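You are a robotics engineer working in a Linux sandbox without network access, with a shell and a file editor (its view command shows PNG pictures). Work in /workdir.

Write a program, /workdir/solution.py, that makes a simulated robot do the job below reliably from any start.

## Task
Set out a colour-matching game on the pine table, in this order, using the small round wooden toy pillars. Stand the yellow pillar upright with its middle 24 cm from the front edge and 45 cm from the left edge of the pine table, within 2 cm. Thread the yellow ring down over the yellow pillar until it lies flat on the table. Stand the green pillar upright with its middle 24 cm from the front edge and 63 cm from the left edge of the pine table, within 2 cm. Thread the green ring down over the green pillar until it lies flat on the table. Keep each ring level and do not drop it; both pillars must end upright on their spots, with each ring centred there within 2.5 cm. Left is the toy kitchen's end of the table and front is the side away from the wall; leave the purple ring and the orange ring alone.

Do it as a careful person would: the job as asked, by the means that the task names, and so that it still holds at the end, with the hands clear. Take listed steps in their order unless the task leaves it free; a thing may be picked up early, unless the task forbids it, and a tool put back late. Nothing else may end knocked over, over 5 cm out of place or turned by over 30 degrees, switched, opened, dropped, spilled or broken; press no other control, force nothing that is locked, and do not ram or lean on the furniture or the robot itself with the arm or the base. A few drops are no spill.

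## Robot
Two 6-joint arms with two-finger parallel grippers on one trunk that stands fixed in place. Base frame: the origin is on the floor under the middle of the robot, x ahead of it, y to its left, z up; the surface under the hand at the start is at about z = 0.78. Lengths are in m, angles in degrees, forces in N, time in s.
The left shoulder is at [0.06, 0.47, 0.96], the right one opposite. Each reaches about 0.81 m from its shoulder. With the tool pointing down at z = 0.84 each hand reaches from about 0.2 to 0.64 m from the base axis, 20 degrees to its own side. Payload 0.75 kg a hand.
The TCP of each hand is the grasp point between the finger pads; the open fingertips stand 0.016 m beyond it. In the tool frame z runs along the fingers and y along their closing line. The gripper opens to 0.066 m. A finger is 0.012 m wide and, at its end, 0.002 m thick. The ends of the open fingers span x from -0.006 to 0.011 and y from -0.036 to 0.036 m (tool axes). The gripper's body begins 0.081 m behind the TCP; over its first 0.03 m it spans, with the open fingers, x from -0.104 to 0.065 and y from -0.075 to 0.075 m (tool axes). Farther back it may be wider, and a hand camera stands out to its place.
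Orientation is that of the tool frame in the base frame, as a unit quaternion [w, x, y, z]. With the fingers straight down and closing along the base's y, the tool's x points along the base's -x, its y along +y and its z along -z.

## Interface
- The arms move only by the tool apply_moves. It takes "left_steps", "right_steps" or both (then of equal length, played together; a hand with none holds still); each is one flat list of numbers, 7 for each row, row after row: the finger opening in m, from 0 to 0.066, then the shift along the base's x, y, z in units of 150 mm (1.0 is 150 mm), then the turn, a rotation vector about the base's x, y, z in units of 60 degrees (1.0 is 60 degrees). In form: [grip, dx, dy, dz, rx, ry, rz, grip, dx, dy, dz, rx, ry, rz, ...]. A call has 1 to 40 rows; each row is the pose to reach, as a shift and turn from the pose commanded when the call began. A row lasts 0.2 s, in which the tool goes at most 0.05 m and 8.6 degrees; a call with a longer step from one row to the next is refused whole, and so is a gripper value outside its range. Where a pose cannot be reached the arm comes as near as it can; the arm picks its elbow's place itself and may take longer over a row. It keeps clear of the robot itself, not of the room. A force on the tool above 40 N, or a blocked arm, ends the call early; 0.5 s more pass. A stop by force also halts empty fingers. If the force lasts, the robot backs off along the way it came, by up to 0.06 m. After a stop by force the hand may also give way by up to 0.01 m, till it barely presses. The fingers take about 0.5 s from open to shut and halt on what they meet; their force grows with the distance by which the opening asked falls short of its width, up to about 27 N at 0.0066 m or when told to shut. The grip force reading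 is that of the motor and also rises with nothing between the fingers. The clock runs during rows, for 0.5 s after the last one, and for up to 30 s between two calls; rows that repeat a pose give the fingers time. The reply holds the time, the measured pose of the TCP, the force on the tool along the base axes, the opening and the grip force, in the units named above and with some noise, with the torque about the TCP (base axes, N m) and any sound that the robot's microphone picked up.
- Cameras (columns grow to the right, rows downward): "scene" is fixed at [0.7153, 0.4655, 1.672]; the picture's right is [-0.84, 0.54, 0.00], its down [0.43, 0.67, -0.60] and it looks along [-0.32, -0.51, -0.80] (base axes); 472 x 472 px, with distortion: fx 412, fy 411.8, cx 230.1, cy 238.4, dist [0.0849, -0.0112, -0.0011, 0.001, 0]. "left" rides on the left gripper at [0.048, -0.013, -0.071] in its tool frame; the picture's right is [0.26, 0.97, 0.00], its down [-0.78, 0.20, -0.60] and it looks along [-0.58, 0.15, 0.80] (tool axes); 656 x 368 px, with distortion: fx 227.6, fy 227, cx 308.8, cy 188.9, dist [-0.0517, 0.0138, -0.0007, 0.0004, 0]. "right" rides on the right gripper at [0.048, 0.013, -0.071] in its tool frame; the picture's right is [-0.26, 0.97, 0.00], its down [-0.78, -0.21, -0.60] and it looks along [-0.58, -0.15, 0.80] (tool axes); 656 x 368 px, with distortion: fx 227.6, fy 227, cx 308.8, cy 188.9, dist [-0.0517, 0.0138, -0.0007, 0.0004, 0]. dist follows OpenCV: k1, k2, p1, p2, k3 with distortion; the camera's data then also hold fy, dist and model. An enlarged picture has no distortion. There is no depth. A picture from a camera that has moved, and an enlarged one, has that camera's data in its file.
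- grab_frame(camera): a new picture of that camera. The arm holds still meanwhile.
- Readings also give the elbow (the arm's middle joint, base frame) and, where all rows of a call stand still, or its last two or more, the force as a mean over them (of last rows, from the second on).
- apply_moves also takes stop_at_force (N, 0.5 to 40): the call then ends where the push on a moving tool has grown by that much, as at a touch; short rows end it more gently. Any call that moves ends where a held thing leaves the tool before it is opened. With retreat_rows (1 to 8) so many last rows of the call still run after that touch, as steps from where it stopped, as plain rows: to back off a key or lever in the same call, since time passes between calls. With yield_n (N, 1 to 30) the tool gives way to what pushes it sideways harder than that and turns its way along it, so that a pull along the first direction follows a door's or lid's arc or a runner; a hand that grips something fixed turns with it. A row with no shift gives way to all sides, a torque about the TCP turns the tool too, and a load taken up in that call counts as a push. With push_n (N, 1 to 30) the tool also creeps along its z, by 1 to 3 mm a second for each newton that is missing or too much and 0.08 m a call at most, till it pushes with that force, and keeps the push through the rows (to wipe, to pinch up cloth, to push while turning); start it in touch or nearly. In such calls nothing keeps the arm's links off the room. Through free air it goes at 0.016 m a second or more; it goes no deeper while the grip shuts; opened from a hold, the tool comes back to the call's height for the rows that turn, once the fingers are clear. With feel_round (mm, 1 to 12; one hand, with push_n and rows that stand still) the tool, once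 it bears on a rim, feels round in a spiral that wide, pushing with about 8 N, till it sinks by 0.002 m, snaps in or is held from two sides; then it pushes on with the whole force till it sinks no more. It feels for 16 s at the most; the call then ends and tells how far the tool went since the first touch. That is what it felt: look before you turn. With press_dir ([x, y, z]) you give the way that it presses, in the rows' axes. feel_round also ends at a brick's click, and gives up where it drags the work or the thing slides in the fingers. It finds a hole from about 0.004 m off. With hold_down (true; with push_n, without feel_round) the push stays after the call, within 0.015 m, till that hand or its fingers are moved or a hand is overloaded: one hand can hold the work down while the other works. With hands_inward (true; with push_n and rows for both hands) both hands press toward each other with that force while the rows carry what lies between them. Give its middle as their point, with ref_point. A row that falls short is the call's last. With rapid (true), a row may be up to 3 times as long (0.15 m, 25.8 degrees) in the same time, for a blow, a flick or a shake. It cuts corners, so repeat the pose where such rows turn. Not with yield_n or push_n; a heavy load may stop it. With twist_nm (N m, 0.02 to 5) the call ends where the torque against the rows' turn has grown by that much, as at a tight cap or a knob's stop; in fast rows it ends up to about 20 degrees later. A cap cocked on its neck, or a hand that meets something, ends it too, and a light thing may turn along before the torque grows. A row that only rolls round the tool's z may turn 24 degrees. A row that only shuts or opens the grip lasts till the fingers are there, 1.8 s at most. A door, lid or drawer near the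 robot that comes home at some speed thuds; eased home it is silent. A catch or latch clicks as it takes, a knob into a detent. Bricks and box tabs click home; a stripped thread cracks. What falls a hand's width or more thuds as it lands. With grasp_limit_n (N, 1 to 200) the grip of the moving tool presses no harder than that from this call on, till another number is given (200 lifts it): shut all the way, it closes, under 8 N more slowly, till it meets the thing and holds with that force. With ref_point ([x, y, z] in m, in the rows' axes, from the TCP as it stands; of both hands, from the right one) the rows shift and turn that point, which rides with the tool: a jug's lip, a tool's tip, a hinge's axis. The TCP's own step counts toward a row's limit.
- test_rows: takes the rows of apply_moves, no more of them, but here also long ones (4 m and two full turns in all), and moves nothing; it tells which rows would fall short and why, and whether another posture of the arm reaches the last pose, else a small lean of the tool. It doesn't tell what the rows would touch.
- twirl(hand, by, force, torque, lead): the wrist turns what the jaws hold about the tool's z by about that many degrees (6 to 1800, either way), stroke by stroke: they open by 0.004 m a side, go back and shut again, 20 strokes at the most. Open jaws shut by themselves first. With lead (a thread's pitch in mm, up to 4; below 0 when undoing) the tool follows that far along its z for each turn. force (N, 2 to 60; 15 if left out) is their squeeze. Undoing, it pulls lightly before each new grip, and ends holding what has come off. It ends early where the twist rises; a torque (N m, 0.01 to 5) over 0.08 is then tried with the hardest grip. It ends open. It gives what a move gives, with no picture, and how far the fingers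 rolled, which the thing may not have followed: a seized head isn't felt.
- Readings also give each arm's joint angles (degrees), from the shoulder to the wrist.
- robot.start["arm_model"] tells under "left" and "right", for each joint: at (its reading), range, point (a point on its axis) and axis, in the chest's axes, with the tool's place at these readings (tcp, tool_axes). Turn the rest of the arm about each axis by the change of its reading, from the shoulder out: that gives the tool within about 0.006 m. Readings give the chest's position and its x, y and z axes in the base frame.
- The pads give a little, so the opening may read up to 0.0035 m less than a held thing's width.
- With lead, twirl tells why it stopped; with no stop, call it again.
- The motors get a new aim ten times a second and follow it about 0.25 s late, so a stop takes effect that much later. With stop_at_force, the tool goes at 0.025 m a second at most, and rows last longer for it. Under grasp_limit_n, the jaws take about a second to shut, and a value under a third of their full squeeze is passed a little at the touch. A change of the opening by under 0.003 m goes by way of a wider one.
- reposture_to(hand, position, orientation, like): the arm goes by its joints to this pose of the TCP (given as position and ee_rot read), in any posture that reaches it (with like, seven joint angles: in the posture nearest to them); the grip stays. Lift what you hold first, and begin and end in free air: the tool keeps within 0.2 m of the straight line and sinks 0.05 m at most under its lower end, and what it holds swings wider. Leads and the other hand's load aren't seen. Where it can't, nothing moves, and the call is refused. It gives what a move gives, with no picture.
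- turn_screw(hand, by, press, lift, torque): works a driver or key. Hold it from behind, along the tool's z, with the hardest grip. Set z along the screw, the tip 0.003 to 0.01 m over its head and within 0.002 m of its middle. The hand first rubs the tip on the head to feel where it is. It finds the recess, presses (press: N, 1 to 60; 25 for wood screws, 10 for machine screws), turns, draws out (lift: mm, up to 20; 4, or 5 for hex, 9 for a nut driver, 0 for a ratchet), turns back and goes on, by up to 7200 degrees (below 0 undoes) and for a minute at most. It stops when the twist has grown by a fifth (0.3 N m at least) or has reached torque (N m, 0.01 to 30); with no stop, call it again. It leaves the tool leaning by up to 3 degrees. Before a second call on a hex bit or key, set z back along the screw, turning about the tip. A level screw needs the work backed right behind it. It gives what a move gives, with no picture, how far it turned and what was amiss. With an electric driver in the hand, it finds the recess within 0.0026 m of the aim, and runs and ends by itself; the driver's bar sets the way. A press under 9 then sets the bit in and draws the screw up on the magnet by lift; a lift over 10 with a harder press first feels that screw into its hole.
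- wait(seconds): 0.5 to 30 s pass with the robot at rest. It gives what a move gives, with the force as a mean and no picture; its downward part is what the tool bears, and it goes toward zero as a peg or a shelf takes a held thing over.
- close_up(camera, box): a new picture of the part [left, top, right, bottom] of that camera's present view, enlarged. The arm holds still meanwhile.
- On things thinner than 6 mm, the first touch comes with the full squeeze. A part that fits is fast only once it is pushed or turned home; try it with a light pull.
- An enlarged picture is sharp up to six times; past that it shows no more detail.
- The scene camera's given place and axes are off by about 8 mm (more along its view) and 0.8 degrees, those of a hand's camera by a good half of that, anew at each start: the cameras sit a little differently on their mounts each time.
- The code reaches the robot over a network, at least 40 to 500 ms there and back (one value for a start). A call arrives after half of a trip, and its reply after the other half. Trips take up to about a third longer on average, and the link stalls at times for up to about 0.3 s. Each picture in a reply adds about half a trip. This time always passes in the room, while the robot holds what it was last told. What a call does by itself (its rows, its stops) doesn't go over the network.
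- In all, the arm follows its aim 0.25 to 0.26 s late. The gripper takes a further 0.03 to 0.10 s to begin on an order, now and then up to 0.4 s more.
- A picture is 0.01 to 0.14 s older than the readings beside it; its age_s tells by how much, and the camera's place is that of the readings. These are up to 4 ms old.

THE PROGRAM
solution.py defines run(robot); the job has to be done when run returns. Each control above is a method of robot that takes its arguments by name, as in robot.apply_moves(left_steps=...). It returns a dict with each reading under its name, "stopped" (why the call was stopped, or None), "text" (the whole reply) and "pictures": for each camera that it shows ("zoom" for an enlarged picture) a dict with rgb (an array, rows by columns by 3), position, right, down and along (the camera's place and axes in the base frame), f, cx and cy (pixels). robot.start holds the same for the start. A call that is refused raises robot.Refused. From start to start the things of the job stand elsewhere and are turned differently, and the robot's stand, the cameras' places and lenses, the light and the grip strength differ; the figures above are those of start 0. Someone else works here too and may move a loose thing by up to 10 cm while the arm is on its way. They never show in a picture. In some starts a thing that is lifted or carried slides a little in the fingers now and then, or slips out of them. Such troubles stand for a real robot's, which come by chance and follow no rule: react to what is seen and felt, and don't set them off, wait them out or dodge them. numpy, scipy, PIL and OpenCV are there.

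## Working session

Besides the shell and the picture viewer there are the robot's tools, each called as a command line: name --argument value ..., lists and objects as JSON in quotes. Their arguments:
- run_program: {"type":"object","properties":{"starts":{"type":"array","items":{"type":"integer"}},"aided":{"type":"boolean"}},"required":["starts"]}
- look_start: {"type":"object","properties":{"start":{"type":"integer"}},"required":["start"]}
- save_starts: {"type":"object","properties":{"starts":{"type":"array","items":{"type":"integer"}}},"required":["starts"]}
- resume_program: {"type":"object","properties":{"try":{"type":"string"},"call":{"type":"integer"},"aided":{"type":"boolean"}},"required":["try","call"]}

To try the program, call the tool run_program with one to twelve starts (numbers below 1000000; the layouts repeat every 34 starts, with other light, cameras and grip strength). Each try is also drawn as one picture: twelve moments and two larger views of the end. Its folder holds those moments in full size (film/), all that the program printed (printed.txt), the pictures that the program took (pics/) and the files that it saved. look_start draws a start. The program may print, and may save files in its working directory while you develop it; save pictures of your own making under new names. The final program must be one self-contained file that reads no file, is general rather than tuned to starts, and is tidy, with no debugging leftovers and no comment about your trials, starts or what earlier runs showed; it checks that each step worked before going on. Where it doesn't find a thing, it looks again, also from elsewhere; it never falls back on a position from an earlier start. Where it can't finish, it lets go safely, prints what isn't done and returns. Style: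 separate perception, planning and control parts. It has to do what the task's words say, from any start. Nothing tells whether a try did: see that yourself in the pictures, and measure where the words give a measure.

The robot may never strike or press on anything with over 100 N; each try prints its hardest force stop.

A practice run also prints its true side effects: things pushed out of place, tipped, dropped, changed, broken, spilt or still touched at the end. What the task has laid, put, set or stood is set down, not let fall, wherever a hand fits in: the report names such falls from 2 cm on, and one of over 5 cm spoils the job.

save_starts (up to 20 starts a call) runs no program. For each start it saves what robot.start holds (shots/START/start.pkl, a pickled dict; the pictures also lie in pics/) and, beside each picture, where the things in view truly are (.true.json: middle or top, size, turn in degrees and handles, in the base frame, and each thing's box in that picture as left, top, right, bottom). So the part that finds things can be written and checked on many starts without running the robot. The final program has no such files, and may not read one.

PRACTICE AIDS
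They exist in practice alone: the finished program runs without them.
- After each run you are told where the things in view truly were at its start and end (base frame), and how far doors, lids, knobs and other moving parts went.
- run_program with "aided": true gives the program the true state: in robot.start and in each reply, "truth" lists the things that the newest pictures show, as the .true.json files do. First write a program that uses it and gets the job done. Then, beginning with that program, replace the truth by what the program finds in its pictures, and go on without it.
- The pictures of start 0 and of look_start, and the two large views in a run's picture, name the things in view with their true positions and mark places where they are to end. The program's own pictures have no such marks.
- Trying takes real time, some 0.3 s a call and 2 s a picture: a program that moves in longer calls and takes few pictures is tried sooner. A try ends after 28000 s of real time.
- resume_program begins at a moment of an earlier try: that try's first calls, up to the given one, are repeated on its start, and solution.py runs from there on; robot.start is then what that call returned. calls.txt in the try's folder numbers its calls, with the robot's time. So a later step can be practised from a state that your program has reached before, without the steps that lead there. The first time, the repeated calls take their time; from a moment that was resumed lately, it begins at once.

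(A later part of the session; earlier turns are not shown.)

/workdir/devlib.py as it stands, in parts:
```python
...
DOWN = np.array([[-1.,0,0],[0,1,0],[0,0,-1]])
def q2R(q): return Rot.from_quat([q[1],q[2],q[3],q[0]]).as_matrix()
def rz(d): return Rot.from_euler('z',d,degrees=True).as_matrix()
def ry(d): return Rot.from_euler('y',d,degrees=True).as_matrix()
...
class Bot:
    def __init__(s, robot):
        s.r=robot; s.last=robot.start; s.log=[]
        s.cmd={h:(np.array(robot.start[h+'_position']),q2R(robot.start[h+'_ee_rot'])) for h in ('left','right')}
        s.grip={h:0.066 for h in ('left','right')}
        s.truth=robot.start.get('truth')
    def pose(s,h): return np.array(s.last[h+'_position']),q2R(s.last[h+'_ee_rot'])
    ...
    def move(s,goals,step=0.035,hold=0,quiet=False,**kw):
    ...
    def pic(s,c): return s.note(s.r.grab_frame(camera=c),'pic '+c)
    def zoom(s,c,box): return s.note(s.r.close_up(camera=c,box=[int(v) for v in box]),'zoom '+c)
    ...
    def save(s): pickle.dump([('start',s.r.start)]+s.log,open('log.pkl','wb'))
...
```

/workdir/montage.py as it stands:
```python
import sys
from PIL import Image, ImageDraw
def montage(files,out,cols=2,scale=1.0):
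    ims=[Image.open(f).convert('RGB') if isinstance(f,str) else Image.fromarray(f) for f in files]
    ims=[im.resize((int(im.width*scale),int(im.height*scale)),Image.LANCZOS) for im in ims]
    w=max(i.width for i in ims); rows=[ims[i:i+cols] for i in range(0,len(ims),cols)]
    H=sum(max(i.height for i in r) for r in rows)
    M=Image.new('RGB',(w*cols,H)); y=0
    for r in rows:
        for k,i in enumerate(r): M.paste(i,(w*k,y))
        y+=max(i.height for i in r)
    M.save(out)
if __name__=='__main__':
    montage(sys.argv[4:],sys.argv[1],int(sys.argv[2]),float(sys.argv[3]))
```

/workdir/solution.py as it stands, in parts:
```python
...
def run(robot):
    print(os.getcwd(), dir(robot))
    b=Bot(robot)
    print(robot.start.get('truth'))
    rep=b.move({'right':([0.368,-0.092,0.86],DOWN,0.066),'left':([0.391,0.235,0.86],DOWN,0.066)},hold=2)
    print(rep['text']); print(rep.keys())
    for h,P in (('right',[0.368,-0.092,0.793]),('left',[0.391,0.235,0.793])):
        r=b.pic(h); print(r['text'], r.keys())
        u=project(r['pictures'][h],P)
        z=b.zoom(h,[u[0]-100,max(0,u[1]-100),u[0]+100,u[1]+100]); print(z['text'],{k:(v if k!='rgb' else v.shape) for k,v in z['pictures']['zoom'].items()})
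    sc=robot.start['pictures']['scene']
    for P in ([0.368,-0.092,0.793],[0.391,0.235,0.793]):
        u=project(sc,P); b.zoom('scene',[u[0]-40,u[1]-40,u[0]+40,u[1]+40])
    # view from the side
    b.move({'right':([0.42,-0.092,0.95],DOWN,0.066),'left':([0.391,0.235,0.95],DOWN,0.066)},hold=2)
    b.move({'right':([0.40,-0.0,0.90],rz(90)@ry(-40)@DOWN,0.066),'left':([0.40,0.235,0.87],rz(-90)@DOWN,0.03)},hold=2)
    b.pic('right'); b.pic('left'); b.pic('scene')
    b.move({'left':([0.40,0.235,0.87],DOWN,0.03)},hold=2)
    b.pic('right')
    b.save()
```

View /workdir/view/m.png

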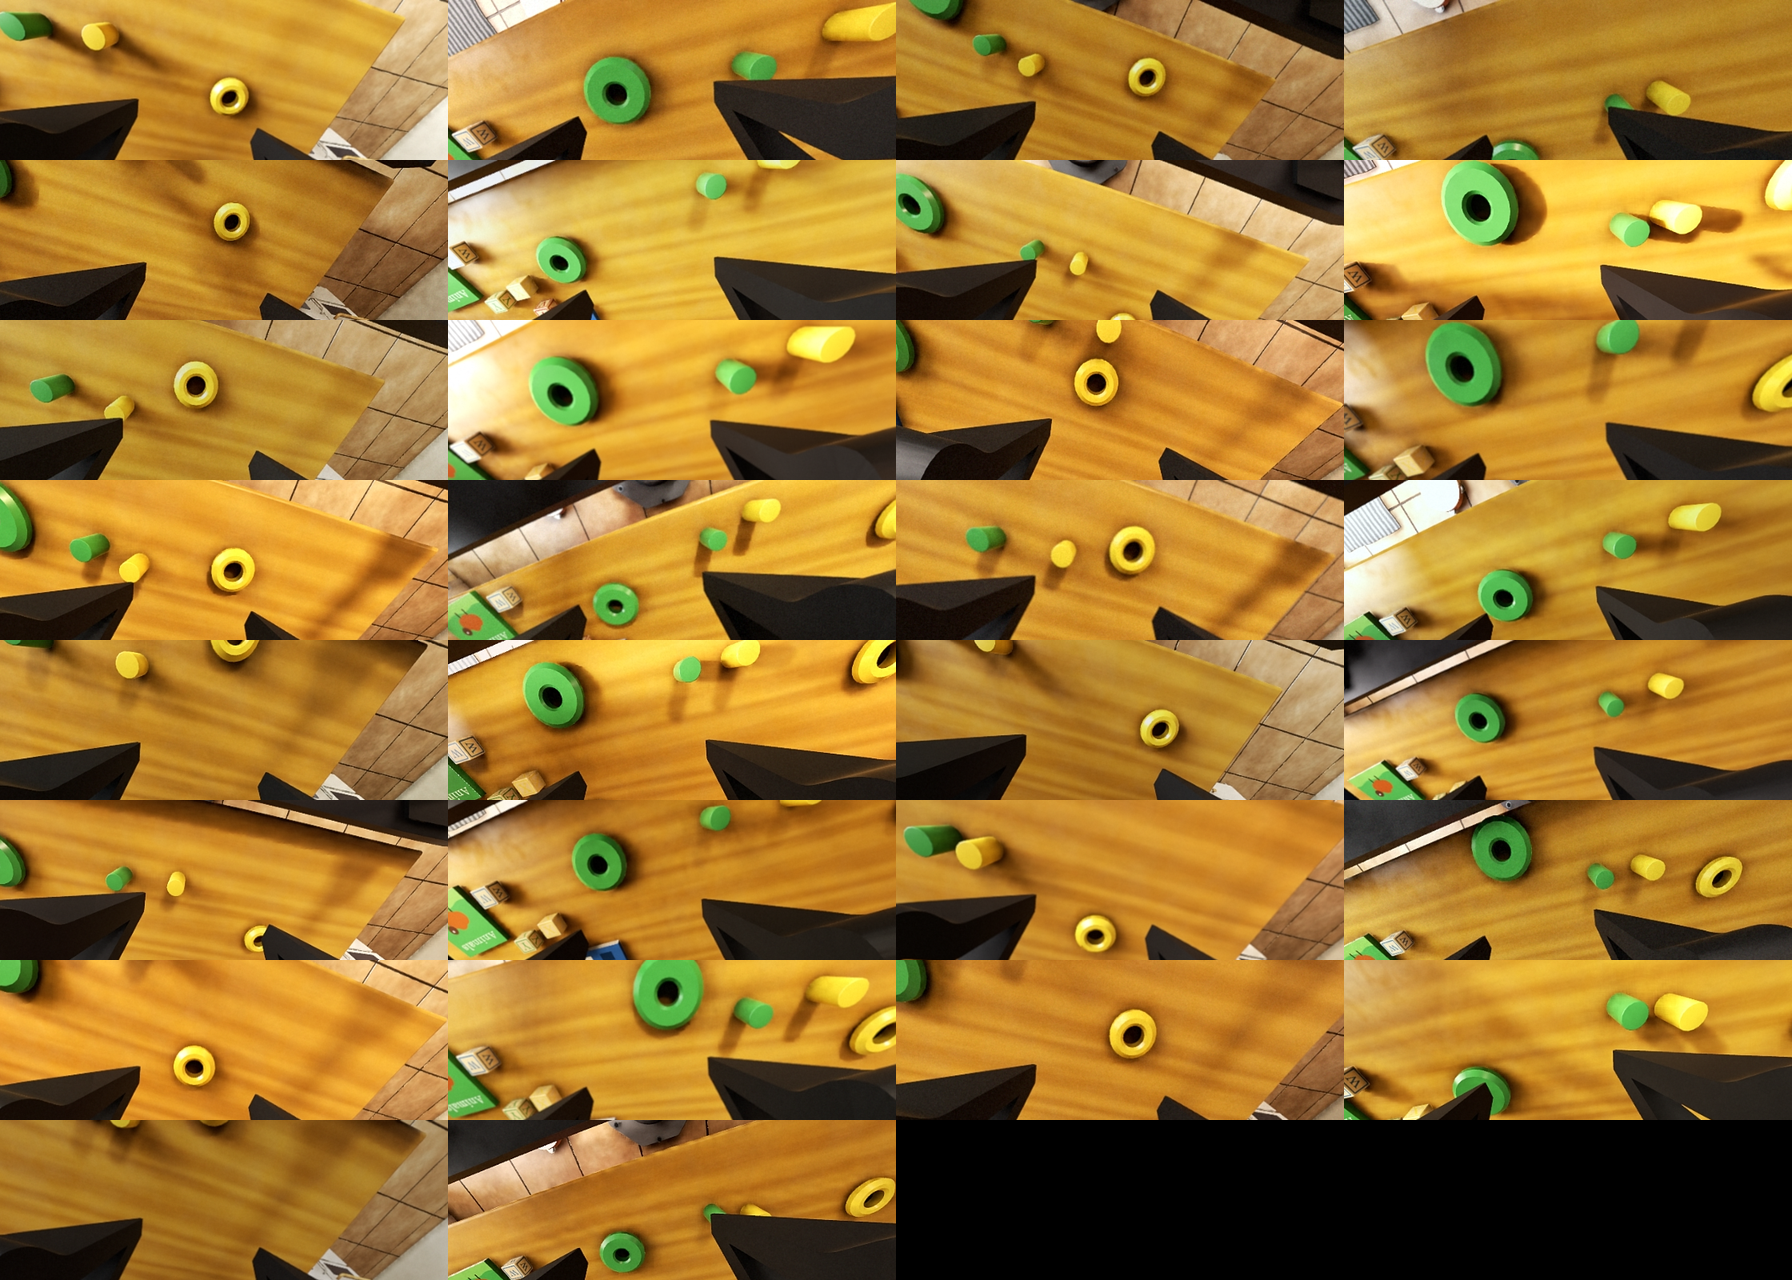

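```bash
cd /workdir; cat > vis.py <<'EOF'
import numpy as np, cv2
from scipy.spatial.transform import Rotation as Rot
from scipy.ndimage import map_coordinates
from scipy.optimize import least_squares
UP=np.array([0,0,1.])
def unit(v): return v/np.linalg.norm(v,axis=-1,keepdims=True)
class View:
    def __init__(s,pic):
        s.rgb=pic['rgb']; s.p=np.array(pic['position'],float)
        M=np.array([pic['right'],pic['down'],pic['along']],float).T
        u,_,vt=np.linalg.svd(M); s.R=u@vt
        s.f=np.array([pic['f'],pic.get('fy',pic['f'])]); s.c=np.array([pic['cx'],pic['cy']]); s.dist=np.array(pic.get('dist',np.zeros(5)),float)
        s.img=cv2.GaussianBlur(s.rgb.astype(np.float32),(0,0),0.8)
    def project(s,P):
        d=(np.asarray(P)-s.p)@s.R; z=np.maximum(d[...,2],1e-3); x=d[...,0]/z; y=d[...,1]/z
        k1,k2,p1,p2,k3=s.dist; r2=np.minimum(x*x+y*y,5); k=1+k1*r2+k2*r2*r2
        return np.stack([x*k+2*p1*x*y+p2*(r2+2*x*x), y*k+p1*(r2+2*y*y)+2*p2*x*y],-1)*s.f+s.c
    def rays(s,px):
        K=np.array([[s.f[0],0,s.c[0]],[0,s.f[1],s.c[1]],[0,0,1]])
        n=cv2.undistortPointsIter(np.asarray(px,float).reshape(-1,1,2),K,s.dist,None,None,(3,30,1e-6)).reshape(-1,2)
        return unit(np.c_[n,np.ones(len(n))]@s.R.T)
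    def sample(s,px):
        px=np.asarray(px,np.float32); sh=px.shape[:-1]; q=px.reshape(-1,sh[-1],2)
        return cv2.remap(s.img,q[...,0].copy(),q[...,1].copy(),cv2.INTER_LINEAR,borderMode=cv2.BORDER_REPLICATE).reshape(*sh,3)
    def inside(s,px,m=2):
        h,w=s.rgb.shape[:2]; return (px[...,0]>m)&(px[...,0]<w-1-m)&(px[...,1]>m)&(px[...,1]<h-1-m)
def basis(axis):
    a=unit(np.cross(axis,[0,1,0.] if abs(axis[1])<0.9 else [1,0,0.])); return np.array([a,np.cross(axis,a),axis]).T
class Shape:
    def __init__(s,R,H,ch=0,rin=0,cs=0,chz=None,csz=None):
        s.R,s.H,s.ch,s.rin,s.cs=R,H,ch,rin,cs; s.chz=chz or ch; s.csz=csz or cs; h=H/2
        s.circles=[(R,h),(R,-h)] if not rin else [(r,sg*z) for sg in (1,-1) for r,z in ((R,h-s.chz),(R-ch,h),(rin+cs,h),(rin,h-s.csz))]
    def contains(s,P,m=1e-4):
        r=np.hypot(P[...,0],P[...,1]); z=np.abs(P[...,2]); h=s.H/2
        ins=(z<h-m)&(r<s.R-m)
        if s.rin: ins&=(r<s.R-m-np.maximum(0,z-h+s.chz)*s.ch/s.chz)&(r>s.rin+m+np.maximum(0,z-h+s.csz)*s.cs/s.csz)
        return ins
    def hides(s,P,eye):
        d=unit(eye-P); t=np.array([.001,.002,.004,.007,.011,.016,.022,.03,.04,.05,.065,.08])
        return s.contains(P[:,None]+d[:,None]*t[:,None]).any(1)
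    def edges(s,eye,n=48):
        a=np.arange(n)*2*np.pi/n; c,sn=np.cos(a),np.sin(a); P=[];T=[];I=[]
        for i,(r,z) in enumerate(s.circles):
            P.append(np.c_[r*c,r*sn,np.full(n,z)]);T.append(np.c_[-sn,c,0*c]);I.append(np.full(n,i))
        d=np.hypot(eye[0],eye[1])
        if not s.rin and d>s.R*1.2:
            for sg in (1,-1):
                b=np.arctan2(eye[1],eye[0])+sg*np.arccos(s.R/d); k=n//3
                P.append(np.c_[np.full(k,s.R*np.cos(b)),np.full(k,s.R*np.sin(b)),np.linspace(-.47,.47,k)*s.H]);T.append(np.tile(UP,(k,1)));I.append(np.full(k,9))
        P,T,I=map(np.concatenate,(P,T,I)); v=~s.hides(P,eye)
        return P[v],T[v],I[v]
PILLAR=Shape(0.015,0.06)
YRING=Shape(0.0348,0.026,0.008,0.016,0.004)
GRING=Shape(0.0487,0.026,0.008,0.016,0.004)
def edge_points(v,shape,c,axis,reach,n=48):
    B=basis(axis); P,T,I=shape.edges((v.p-c)@B,n); W=c+P@B.T
    u=v.project(W); t=unit(v.project(W+1e-4*T@B.T)-u); nrm=np.c_[-t[:,1],t[:,0]]
    o=np.arange(-reach-1,reach+1.01,0.5); S=u[:,None]+nrm[:,None]*o[:,None]
    col=v.sample(S); g=np.linalg.norm(col[:,4:]-col[:,:-4],axis=-1); o=o[2:-2]
    dark=((col.max(-1)-col.min(-1))<0.3*col.max(-1)+10)&(col.max(-1)<110)
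    ok=v.inside(S[:,0])&v.inside(S[:,-1])&~dark.any(1)
    k=np.argmax(g*np.exp(-0.5*(o/(0.8*reach))**2)*np.pad((g[:,1:-1]>=g[:,2:])&(g[:,1:-1]>=g[:,:-2]),((0,0),(1,1))),1); i=np.arange(len(k))
    ok&=(k>0)&(k<len(o)-1); k=np.clip(k,1,len(o)-2)
    a,b,cc=g[i,k-1],g[i,k],g[i,k+1]; off=o[k]+0.25*(a-cc)/np.minimum(a-2*b+cc,-1e-3)
    ok&=b>5
    return P[ok],(u+nrm*off[:,None])[ok],nrm[ok],np.minimum(b[ok],30)/30,I[ok]
def fit(v,shape,c,axis=UP,reaches=(12,8,5,3,2,2),tilt=True,depth=True):
    c=np.array(c,float); axis=np.array(axis,float)
    for reach in reaches:
        P,u,nrm,w,I=edge_points(v,shape,c,axis,reach); B=basis(axis); W=P@B.T
        def res(x):
            r=((v.project(c+x[:3]+Rot.from_rotvec(B[:,:2]@x[3:]).apply(W))-u)*nrm).sum(1)*w
            return np.r_[r,x[3:]*(3 if tilt else 1e4),x[2]*(20 if depth else 1e5)]
        o=least_squares(res,np.zeros(5),loss='cauchy',f_scale=reach/4,x_scale=[1e-3]*3+[.02]*2)
        c=c+o.x[:3]; axis=Rot.from_rotvec(B[:,:2]@o.x[3:]).apply(axis)
    r=res(o.x)[:-3]/w
    return c,axis,np.median(np.abs(r)),int((np.abs(r)<1).sum())
def draw(v,items,scale=1):
    im=cv2.resize(v.rgb,None,fx=scale,fy=scale,interpolation=cv2.INTER_CUBIC).copy()
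    for shape,c,axis in items:
        B=basis(axis); P,T,I=shape.edges((v.p-c)@B)
        for q in v.project(c+P@B.T): cv2.circle(im,tuple(int(round(x)) for x in (q+.5)*scale-.5),1,(255,0,255),-1)
    return im
EOF
cat > t1.py <<'EOF'
from vis import *
import pickle
from montage import montage
L=pickle.load(open('runs/004_start0/log.pkl','rb'))
ims=[]; data={0:[],1:[]}
for i,k in ((3,1),(5,0),(6,1),(7,0),(2,1),(4,0)):
    v=View(list(L[i][1]['pictures'].values())[0]); sh=[YRING,GRING][k]; c0=np.array([[0.391,0.235,0.793],[0.368,-0.092,0.793]][k])
    hsv=cv2.cvtColor(v.rgb,cv2.COLOR_RGB2HSV)
    best=None
    for dx in np.arange(-.02,.021,.008):
      for dy in np.arange(-.02,.021,.008):
        try: r=fit(v,sh,c0+[dx,dy,0],reaches=(14,8,5,3))
        except Exception as e: continue
        if best is None or r[3]>best[3]: best=r
    c,a,e,n=fit(v,sh,best[0],best[1],reaches=(3,2,2))
    print(i,np.round((c-c0)*1000,1),np.round(a*57.3,1),round(e,2),n)
    ims.append(draw(v,[(sh,c,a)]))
    if i not in (2,4): data[k].append((v,c,a))
montage(ims[:4],'view/m.png',2)
for k in (0,1):
    sh=[YRING,GRING][k]; obs=[edge_points(v,sh,c,a,4,96) for v,c,a in data[k]]
    def res(x):
        s2=Shape(sh.R,0.026,x[0],x[1],x[2],x[3],x[4]); out=[]
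        for j,((v,c,a),(P,u,nrm,w,I)) in enumerate(zip(data[k],obs)):
            C=np.array(s2.circles)[I]; Q=np.c_[unit(P[:,:2])*C[:,:1],C[:,1]]; y=x[5+5*j:10+5*j]; B=basis(a)
            out.append(((v.project(c+y[:3]+Rot.from_rotvec(B[:,:2]@y[3:]).apply(Q@B.T))-u)*nrm).sum(1)*w)
        return np.concatenate(out)
    o=least_squares(res,np.r_[.008,.016,.004,.008,.004,np.zeros(10)],loss='cauchy',f_scale=.7,x_scale=1e-3)
    print('ch,rin,cs,chz,csz',np.round(o.x[:5]*1000,2),np.median(np.abs(o.fun)))
EOF
python3 t1.py
```

```text
3 [10.6 -4.6 -4.8] [ 0.9  1.1 57.3] 0.35 197
5 [-2.  -2.1 -1.9] [ 2.3  1.4 57.2] 0.38 221
6 [  2.2 -25.9  -3.6] [-0.5  1.  57.3] 0.27 169
7 [ -2.7 -25.5  -7.5] [-0.4  0.7 57.3] 0.35 209
2 [10.3 -4.7 -4.7] [ 0.9  1.3 57.3] 0.23 183
4 [-2.1 -2.2 -1.9] [ 2.4  1.5 57.2] 0.24 206
ch,rin,cs,chz,csz [ 8.01 15.77  4.05  8.05  4.07] 0.1475936307618454
ch,rin,cs,chz,csz [ 7.99 15.79  4.03  8.1   4.01] 0.15869309646848817
```

View /workdir/view/m.png

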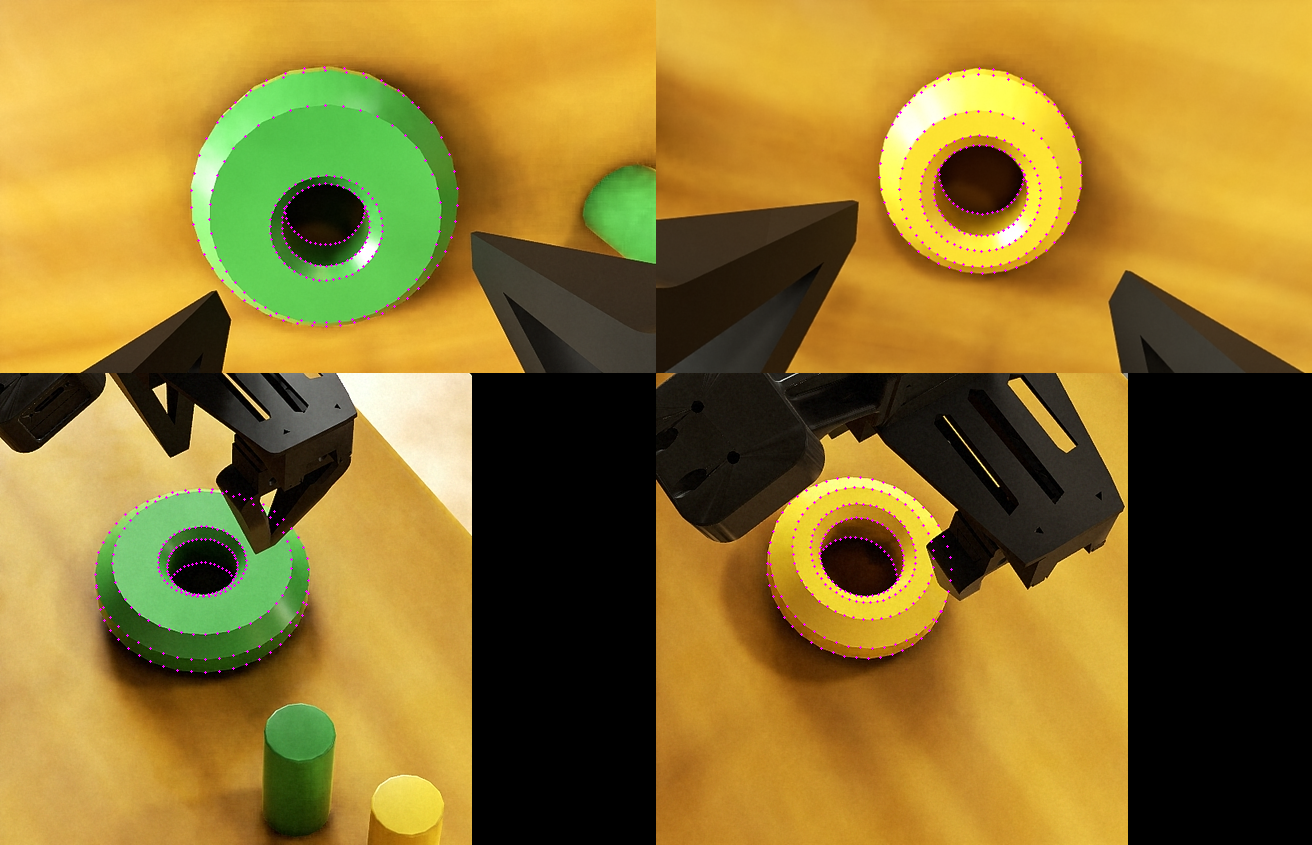

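```bash
cd /workdir; cat > solution.py <<'EOF'
import sys,os
sys.path.insert(0,'/workdir')
from devlib import *
def run(robot):
    b=Bot(robot)
    b.move({'right':([0.40,-0.15,0.95],DOWN,0.066),'left':([0.391,0.20,0.95],DOWN,0.066)},hold=2)
    for g in (0.066,0.04,0.02,0.0):
        b.move({'right':(None,None,g),'left':(None,None,g)},hold=4)
        for h in ('right','left'):
            b.pic(h); b.zoom(h,[210,110,430,234])
    b.move({'right':([0.40,0.06,0.95],rz(90)@ry(-50)@DOWN,0.066),'left':([0.40,0.235,0.97],rz(-90)@DOWN,0.03)},hold=2)
    r=b.pic('right'); u=project(r['pictures']['right'],b.pose('left')[0]+[0,0,0.02]); b.zoom('right',[u[0]-110,u[1]-62,u[0]+110,u[1]+62])
    b.move({'left':([0.40,0.235,0.97],DOWN,0.03)},hold=2)
    r=b.pic('right'); u=project(r['pictures']['right'],b.pose('left')[0]+[0,0,0.02]); b.zoom('right',[u[0]-110,u[1]-62,u[0]+110,u[1]+62])
    b.move({'right':([0.368,-0.092,0.88],DOWN,0.066),'left':([0.391,0.235,0.88],DOWN,0.066)},hold=2)
    rng=np.random.default_rng(0); cmds=[]
    p={h:b.cmd[h][0].copy() for h in b.cmd}
    for i in range(60):
        sc=[0.003,0.008,0.02][i//20]
        G={}
        for h in p:
            d=np.clip(b.cmd[h][0]-p[h]+rng.normal(size=3)*sc,-0.03,0.03)
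            G[h]=(p[h]+d,Rot.from_rotvec(rng.normal(size=3)*sc*2).as_matrix()@DOWN,None)
        r=b.move(G,hold=[0,2][i%2],quiet=True); cmds.append((dict(b.cmd),r))
        if i%4==3: b.pic('left'); b.pic('right')
    pickle.dump(cmds,open('cmds.pkl','wb'))
    b.save()
EOF
```

```text
(no output)
```

run_program --starts '[0]' --aided true

```text
start 0: the program ran to its end; ended at 87 s after 118 calls; force stops 0; side effects: none; picture: runs/005_start0/film.png
truly, at the start (base frame, m): toy pillar middle [0.379, 0.08, 0.81], turned 107.0 degrees; pine table top [0.47, -0.245, 0.78], turned -90.0 degrees; stacking ring middle [0.391, 0.235, 0.793], turned 44.0 degrees; toy pillar middle [0.396, 0.027, 0.81], turned -36.0 degrees; stacking ring middle [0.368, -0.092, 0.793], turned 45.0 degrees; letter block X middle [0.486, -0.35, 0.799], turned -90.0 degrees; letter block V middle [0.555, -0.333, 0.799], turned -90.0 degrees; letter block W middle [0.386, -0.43, 0.799], turned -90.0 degrees; board book middle [0.646, -0.3, 0.788], turned -90.0 degrees; letter block Y middle [0.506, -0.43, 0.799], turned -90.0 degrees
truly, at the end (base frame, m): toy pillar middle [0.379, 0.08, 0.81], turned 107.0 degrees; pine table top [0.47, -0.245, 0.78], turned -90.0 degrees; stacking ring middle [0.391, 0.235, 0.793], turned 44.0 degrees; toy pillar middle [0.396, 0.027, 0.81], turned -36.0 degrees; stacking ring middle [0.309, -0.066, 0.793], turned 47.0 degrees; letter block X middle [0.486, -0.35, 0.799], turned -90.0 degrees; letter block V middle [0.555, -0.333, 0.799], turned -90.0 degrees; letter block W middle [0.386, -0.43, 0.799], turned -90.0 degrees; letter block Y middle [0.506, -0.43, 0.799], turned -90.0 degrees; board book middle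 [0.646, -0.3, 0.788], turned -90.0 degrees; toy car middle [0.679, 0.46, 0.802], turned -60.0 degrees; toy van middle [0.741, 0.341, 0.802], turned -110.0 degrees; stacking ring middle [0.739, 0.446, 0.813], turned -79.0 degrees; letter block I middle [0.779, -0.105, 0.803], turned -92.0 degrees
t=1.9 right cmd [ 0.4  -0.15  0.95] err [-1.   0.5 -5.6] rot [-0.8  0.8  0. ] w 0.0659 gf 0.1 F [12.8, 13.0, 1.3] stop None
t=1.9 left cmd [0.391 0.2   0.95 ] err [-1.3  1.2  5.8] rot [-0.5 -0.5  0. ] w 0.0659 gf 0.0 F [1.2, -1.2, 5.3] stop None
t=3.5 right cmd [ 0.4  -0.15  0.95] err [-1.1  0.3 -5.5] rot [-0.8  0.8  0. ] w 0.0659 gf 0.0 F [11.0, 11.4, 1.2] stop None
t=3.5 left cmd [0.391 0.2   0.95 ] err [-1.4  1.4  5.3] rot [-0.5 -0.5  0. ] w 0.0659 gf 0.2 F [-1.0, -0.5, 5.4] stop None
t=5.7 right cmd [ 0.4  -0.15  0.95] err [-1.2 -0.1 -7.2] rot [-0.7  0.8  0. ] w 0.0402 gf 0.1 F [9.4, 9.3, -1.0] stop None
t=5.7 left cmd [0.391 0.2   0.95 ] err [-1.5  1.5  4.6] rot [-0.5 -0.5  0. ] w 0.0402 gf 0.1 F [0.4, -1.1, 5.0] stop None
t=7.9 right cmd [ 0.4  -0.15  0.95] err [-1.2 -0.3 -6.9] rot [-0.7  0.8  0. ] w 0.0199 gf 0.1 F [10.3, 10.0, -1.0] stop None
t=7.9 left cmd [0.391 0.2   0.95 ] err [-1.5  1.8  4.1] rot [-0.3 -0.3  0. ] w 0.0199 gf 0.1 F [1.3, -1.6, 5.4] stop None
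t=10.1 right cmd [ 0.4  -0.15  0.95] err [-1.2 -0.4 -6.7] rot [-0.7  0.7  0. ] w 0.0 gf 21.3 F [9.2, 9.6, -0.9] stop None
t=10.1 left cmd [0.391 0.2   0.95 ] err [-1.6  2.   3.6] rot [-0.3 -0.3  0. ] w 0.0 gf 21.2 F [-1.3, 0.3, 2.8] stop None
t=14.5 right cmd [0.4  0.06 0.95] err [-2.  -2.5  0.2] rot [-0.2  1.   1. ] w 0.0659 gf 0.0 F [-13.2, -12.9, -0.9] stop None
t=14.5 left cmd [0.4   0.235 0.97 ] err [ -2.2   0.9 -11.6] rot [ 0.6  2.8 -0. ] w 0.03 gf 0.1 F [4.5, -2.7, -7.4] stop None
t=18.3 left cmd [0.4   0.235 0.97 ] err [-0.2  1.  -9.3] rot [ 0.5  1.  -0.1] w 0.03 gf 0.0 F [10.3, -6.5, -2.1] stop None
t=22.5 right cmd [ 0.368 -0.092  0.88 ] err [-3.3 -0.9  4.2] rot [ 0.5 -0.5  0.5] w 0.0659 gf 0.1 F [-7.1, -9.7, 0.1] stop None
t=22.5 left cmd [0.391 0.235 0.88 ] err [-0.1  1.8  6.1] rot [-0.6 -0.5  0. ] w 0.0659 gf 0.1 F [2.8, -0.3, 7.4] stop None
```

```bash
cd /workdir; python3 - <<'EOF'
import pickle,numpy as np
from montage import montage
L=pickle.load(open('runs/005_start0/log.pkl','rb'))
prev=None
for i,(tag,r) in enumerate(L):
    for t in r.get('truth') or []:
        if t['name']=='stacking ring' and t['size'][0]>0.09 and t['centre']!=prev:
            prev=t['centre']; print(i,tag,r.get('time_s'),prev,r.get('right_position'))
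Z=[(i,r['pictures']['zoom']['rgb']) for i,(tag,r) in enumerate(L) if tag.startswith('zoom')]
print([i for i,_ in Z])
montage([Z[k][1] for k in (0,1,6,7,8,9)],'view/m.png',2)
EOF
```

```text
0 start 0.0 [0.368, -0.092, 0.793] [0.3441, -0.0832, 1.022]
49 move 37.6 [0.346, -0.082, 0.793] [0.362, -0.0735, 0.8736]
50 move 38.8 [0.309, -0.066, 0.793] [0.3601, -0.0707, 0.8782]
[4, 6, 9, 11, 14, 16, 19, 21, 24, 27]
```

View /workdir/view/m.png

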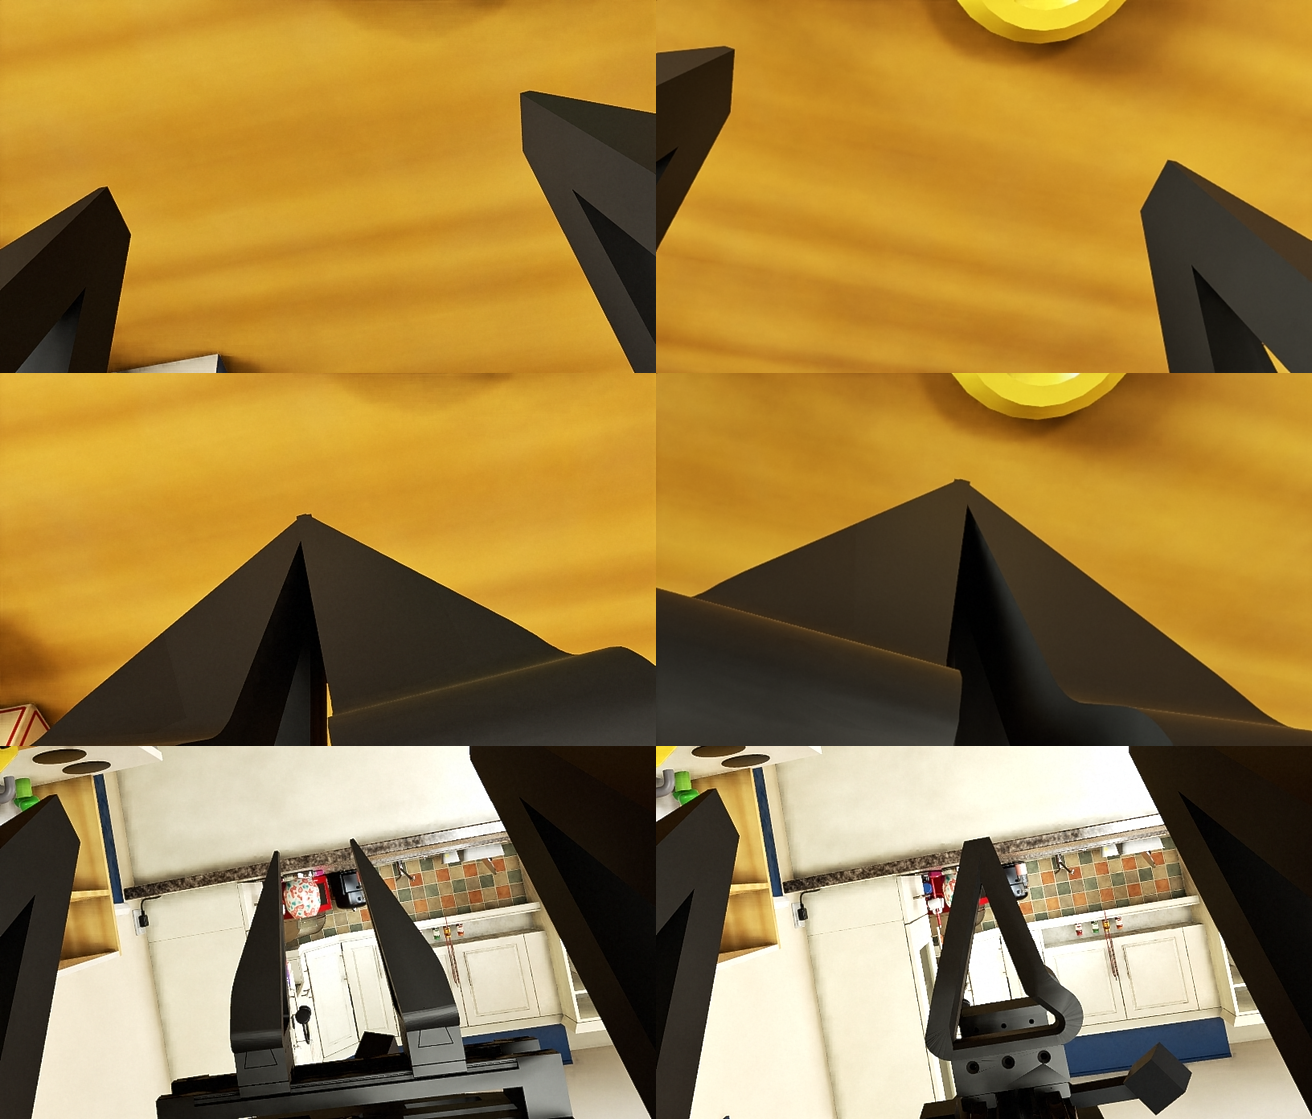

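```bash
cd /workdir; cat > t2.py <<'EOF'
from vis import *
from devlib import q2R
import pickle
np.set_printoptions(suppress=True,linewidth=160)
for s in range(0,8):
    d=pickle.load(open(f'shots/{s}/start.pkl','rb'))
    for h in ('left','right'):
        v=View(d['pictures'][h]); R=q2R(d[h+'_ee_rot']); p=np.array(d[h+'_position'])
        print(s,h,np.round((v.p-p)@R*1000,1),np.round(Rot.from_matrix(R.T@v.R).as_euler('xyz',degrees=True),1),v.f,v.c,v.dist[:2],v.rgb.shape)
L=pickle.load(open('runs/005_start0/log.pkl','rb'))
def intool(i,h,key):
    j=i
    while 'left_position' not in L[j][1]: j-=1
    r=L[j][1]; v=View(L[i][1]['pictures'][key]); R=q2R(r[h+'_ee_rot']); p=np.array(r[h+'_position'])
    v.p=(v.p-p)@R; v.R=R.T@v.R; return v,r[h+'_width']
for i,h,pts in ((4,'right',[(106,187),(130,235),(520,93),(523,151),(99,191),(529,91)]),(6,'left',[(734-656,49),(731-656,111),(1170-656,160),(1141-656,211)])):
    v,w=intool(i,h,'zoom'); d=v.rays(pts); print(h,w,v.p*1000); print(np.round(1000*(v.p+d*((0.016-v.p[2])/d[:,2:])),1))
EOF
python3 t2.py
cat > kin.py <<'EOF'
import numpy as np
from scipy.spatial.transform import Rotation as Rot
class Chain:
    J=[0,1,3,4,5,6]
    def __init__(s,start,h):
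        m=start['arm_model'][h]; s.at=np.array(m['at'])[s.J]; s.pt=np.array(m['point'])[s.J]+start['chest position']
        s.ax=np.array(m['axis'])[s.J]; s.ax/=np.linalg.norm(s.ax,axis=1)[:,None]; s.rng=np.array(m['range'])[s.J]
        s.tcp=np.array(m['tcp'])+start['chest position']; u,_,vt=np.linalg.svd(np.array(m['tool_axes']).T); s.R0=u@vt
    def fk(s,q,jac=False):
        R=np.eye(3); t=np.zeros(3); A=[];P=[]
        Rs=Rot.from_rotvec(s.ax*np.radians(q-s.at)[:,None]).as_matrix()
        for a,p,r in zip(s.ax,s.pt,Rs):
            A.append(R@a);P.append(R@p+t); t=t+R@(p-r@p); R=R@r
        x=R@s.tcp+t
        if jac: return x,R@s.R0,np.r_[np.cross(A,x-np.array(P)).T,np.array(A).T]
        return x,R@s.R0
    def ik(s,p,R,q,n=30):
        q=np.array(q,float)
        for _ in range(n):
            x,Rq,J=s.fk(q,True); e=np.r_[p-x,Rot.from_matrix(R@Rq.T).as_rotvec()]
            if np.abs(e).max()<1e-6: break
            dq=np.degrees(np.linalg.solve(J.T@J+1e-5*np.eye(6),J.T@e)); q=np.clip(q+dq*min(1,20/np.abs(dq).max()),s.rng[:,0],s.rng[:,1])
        return q,np.linalg.norm(e[:3])+0.1*np.linalg.norm(e[3:])
EOF
cat > t3.py <<'EOF'
from kin import *
from devlib import q2R
import pickle
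import matplotlib; matplotlib.use('Agg'); import matplotlib.pyplot as plt
np.set_printoptions(suppress=True,linewidth=160)
L=pickle.load(open('runs/005_start0/log.pkl','rb')); C=pickle.load(open('runs/005_start0/cmds.pkl','rb'))
fig,ax=plt.subplots(6,2,figsize=(15,11))
for k,h in enumerate(('left','right')):
    ch=Chain(L[0][1],h); Q=[];QC=[];E=[];QI=[]
    for cmd,r in C:
        q=np.array(r[h+'_joint angles'])[ch.J]; x,R=ch.fk(q); E.append(np.r_[(x-r[h+'_position'])*1000,Rot.from_matrix(R@q2R(r[h+'_ee_rot']).T).as_rotvec(degrees=True)])
        Q.append(ch.ik(np.array(r[h+'_position']),q2R(r[h+'_ee_rot']),q)[0]); QC.append(ch.ik(*cmd[h],q)[0])
    print(h,np.mean(E,0).round(2),np.std(E,0).round(2)); Q=np.array(Q);QC=np.array(QC)
    for j in range(6): ax[j,k].plot(QC[:42,j],'.-');ax[j,k].plot(Q[:42,j],'.-'); ax[j,k].grid()
    print(np.percentile(Q-QC,[2,20,50,80,98],axis=0).round(2))
plt.tight_layout(); plt.savefig('view/m.png',dpi=90)
EOF
python3 t3.py
```

```text
0 left [ 48.3 -12.3 -71.5] [-36.6   0.1  75.2] [227.6 227. ] [308.8 188.9] [-0.0517  0.0138] (368, 656, 3)
0 right [ 47.8  13.2 -70.3] [-36.6   0.  104.9] [227.6 227. ] [308.8 188.9] [-0.0517  0.0138] (368, 656, 3)
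1 left [ 48.  -13.1 -71.2] [-36.7  -0.   75.1] [227.6 227. ] [308.8 188.9] [-0.0517  0.0138] (368, 656, 3)
1 right [ 48.3  13.1 -70.2] [-36.7   0.1 104.8] [227.6 227. ] [308.8 188.9] [-0.0517  0.0138] (368, 656, 3)
2 left [ 47.1 -12.6 -71.5] [-36.6  -0.1  75.1] [227.6 227. ] [308.8 188.9] [-0.0517  0.0138] (368, 656, 3)
2 right [ 48.4  12.9 -70.1] [-36.6  -0.1 104.8] [227.6 227. ] [308.8 188.9] [-0.0517  0.0138] (368, 656, 3)
3 left [ 48.7 -13.  -71.2] [-36.6   0.   75.2] [227.6 227. ] [308.8 188.9] [-0.0517  0.0138] (368, 656, 3)
3 right [ 48.2  13.6 -69.8] [-36.6  -0.  104.9] [227.6 227. ] [308.8 188.9] [-0.0517  0.0138] (368, 656, 3)
4 left [ 48.2 -12.  -71.8] [-36.6   0.   75. ] [227.6 227. ] [308.8 188.9] [-0.0517  0.0138] (368, 656, 3)
4 right [ 48.   12.3 -70.1] [-36.7  -0.  104.8] [227.6 227. ] [308.8 188.9] [-0.0517  0.0138] (368, 656, 3)
5 left [ 48.6 -12.  -71.5] [-36.6   0.   75.3] [227.6 227. ] [308.8 188.9] [-0.0517  0.0138] (368, 656, 3)
5 right [ 47.7  12.6 -70.3] [-36.7   0.  105. ] [227.6 227. ] [308.8 188.9] [-0.0517  0.0138] (368, 656, 3)
6 left [ 48.4 -13.  -71.6] [-36.6  -0.   75.1] [227.6 227. ] [308.8 188.9] [-0.0517  0.0138] (368, 656, 3)
6 right [ 47.8  13.2 -70.2] [-36.6  -0.1 104.7] [227.6 227. ] [308.8 188.9] [-0.0517  0.0138] (368, 656, 3)
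7 left [ 48.9 -12.3 -71.5] [-36.5   0.1  75.2] [227.6 227. ] [308.8 188.9] [-0.0517  0.0138] (368, 656, 3)
7 right [ 47.7  12.6 -70.2] [-36.6   0.  104.8] [227.6 227. ] [308.8 188.9] [-0.0517  0.0138] (368, 656, 3)
right 0.0659 [ 47.48650852  12.91349148 -70.22978888]
[[  2.2 -28.6  16. ]
 [ -7.2 -28.7  16. ]
 [  1.6  33.3  16. ]
 [ -7.8  33.2  16. ]
 [  1.8 -30.   16. ]
 [  1.6  34.5  16. ]]
left 0.0659 [ 48.83242136 -12.56757864 -71.09465937]
[[  9.3 -32.1  16. ]
 [ -0.1 -31.9  16. ]
 [  8.5  32.2  16. ]
 [ -1.1  31.9  16. ]]Traceback (most recent call last):
  File "/workdir/t3.py", line 4, in <module>
    import matplotlib; matplotlib.use('Agg'); import matplotlib.pyplot as plt
    ^^^^^^^^^^^^^^^^^
ModuleNotFoundError: No module named 'matplotlib'
```

```bash
cd /workdir; cat > plot.py <<'EOF'
import numpy as np, cv2
COL=[(200,60,0),(0,0,220),(0,150,0),(160,0,160),(0,140,200)]
def panel(series,w=700,h=170,title=''):
    im=np.full((h,w,3),255,np.uint8); a=np.concatenate([np.asarray(s,float) for s in series]); lo,hi=a.min(),a.max()+1e-9
    for k,s in enumerate(series):
        pts=np.c_[np.linspace(50,w-5,len(s)),h-8-(np.asarray(s)-lo)/(hi-lo)*(h-16)].astype(np.int32)
        cv2.polylines(im,[pts],False,COL[k%5],1,cv2.LINE_AA)
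        for p in pts: cv2.circle(im,tuple(int(x) for x in p),2,COL[k%5],-1)
    for t,y in ((f'{hi:.2f}',14),(f'{lo:.2f}',h-4),(title,h//2)): cv2.putText(im,t,(0,y),0,0.4,(0,0,0),1,cv2.LINE_AA)
    im[-1]=0; return im
def grid(panels,cols,out='view/m.png'):
    cv2.imwrite(out,np.vstack([np.hstack(panels[i:i+cols]) for i in range(0,len(panels),cols)]))
EOF
python3 - <<'EOF'
import re
s=open('/workdir/t3.py').read()
s=s.replace("import matplotlib; matplotlib.use('Agg'); import matplotlib.pyplot as plt","from plot import *").replace("fig,ax=plt.subplots(6,2,figsize=(15,11))","PN=[None]*12")
s=s.replace("ax[j,k].plot(QC[:42,j],'.-');ax[j,k].plot(Q[:42,j],'.-'); ax[j,k].grid()","PN[2*j+k]=panel([QC[:42,j],Q[:42,j]])").replace("plt.tight_layout(); plt.savefig('view/m.png',dpi=90)","grid(PN,2)")
open('/workdir/t3.py','w').write(s)
EOF
python3 t3.py
```

```text
left [ 0.02 -0.02  0.14  0.01 -0.   -0.  ] [0.24 0.23 0.27 0.06 0.07 0.06]
[[-0.43 -1.48  0.02 -0.22 -0.78 -0.76]
 [-0.28 -1.15  0.36  0.   -0.63 -0.44]
 [-0.13 -0.52  0.86  0.17 -0.3  -0.24]
 [ 0.11  0.65  1.32  0.4   0.02  0.03]
 [ 0.27  1.11  1.62  0.63  0.32  0.33]]
right [-0.08 -0.04  0.15  0.    0.01  0.02] [0.25 0.24 0.34 0.06 0.05 0.07]
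[[-0.18 -1.56  0.32 -0.38 -1.1  -0.37]
 [-0.1  -1.34  0.64 -0.2  -0.78 -0.15]
 [ 0.01 -0.24  1.07 -0.01 -0.51  0.07]
 [ 0.18  0.82  1.69  0.11 -0.24  0.27]
 [ 0.26  1.17  2.01  0.24  0.09  0.47]]
```

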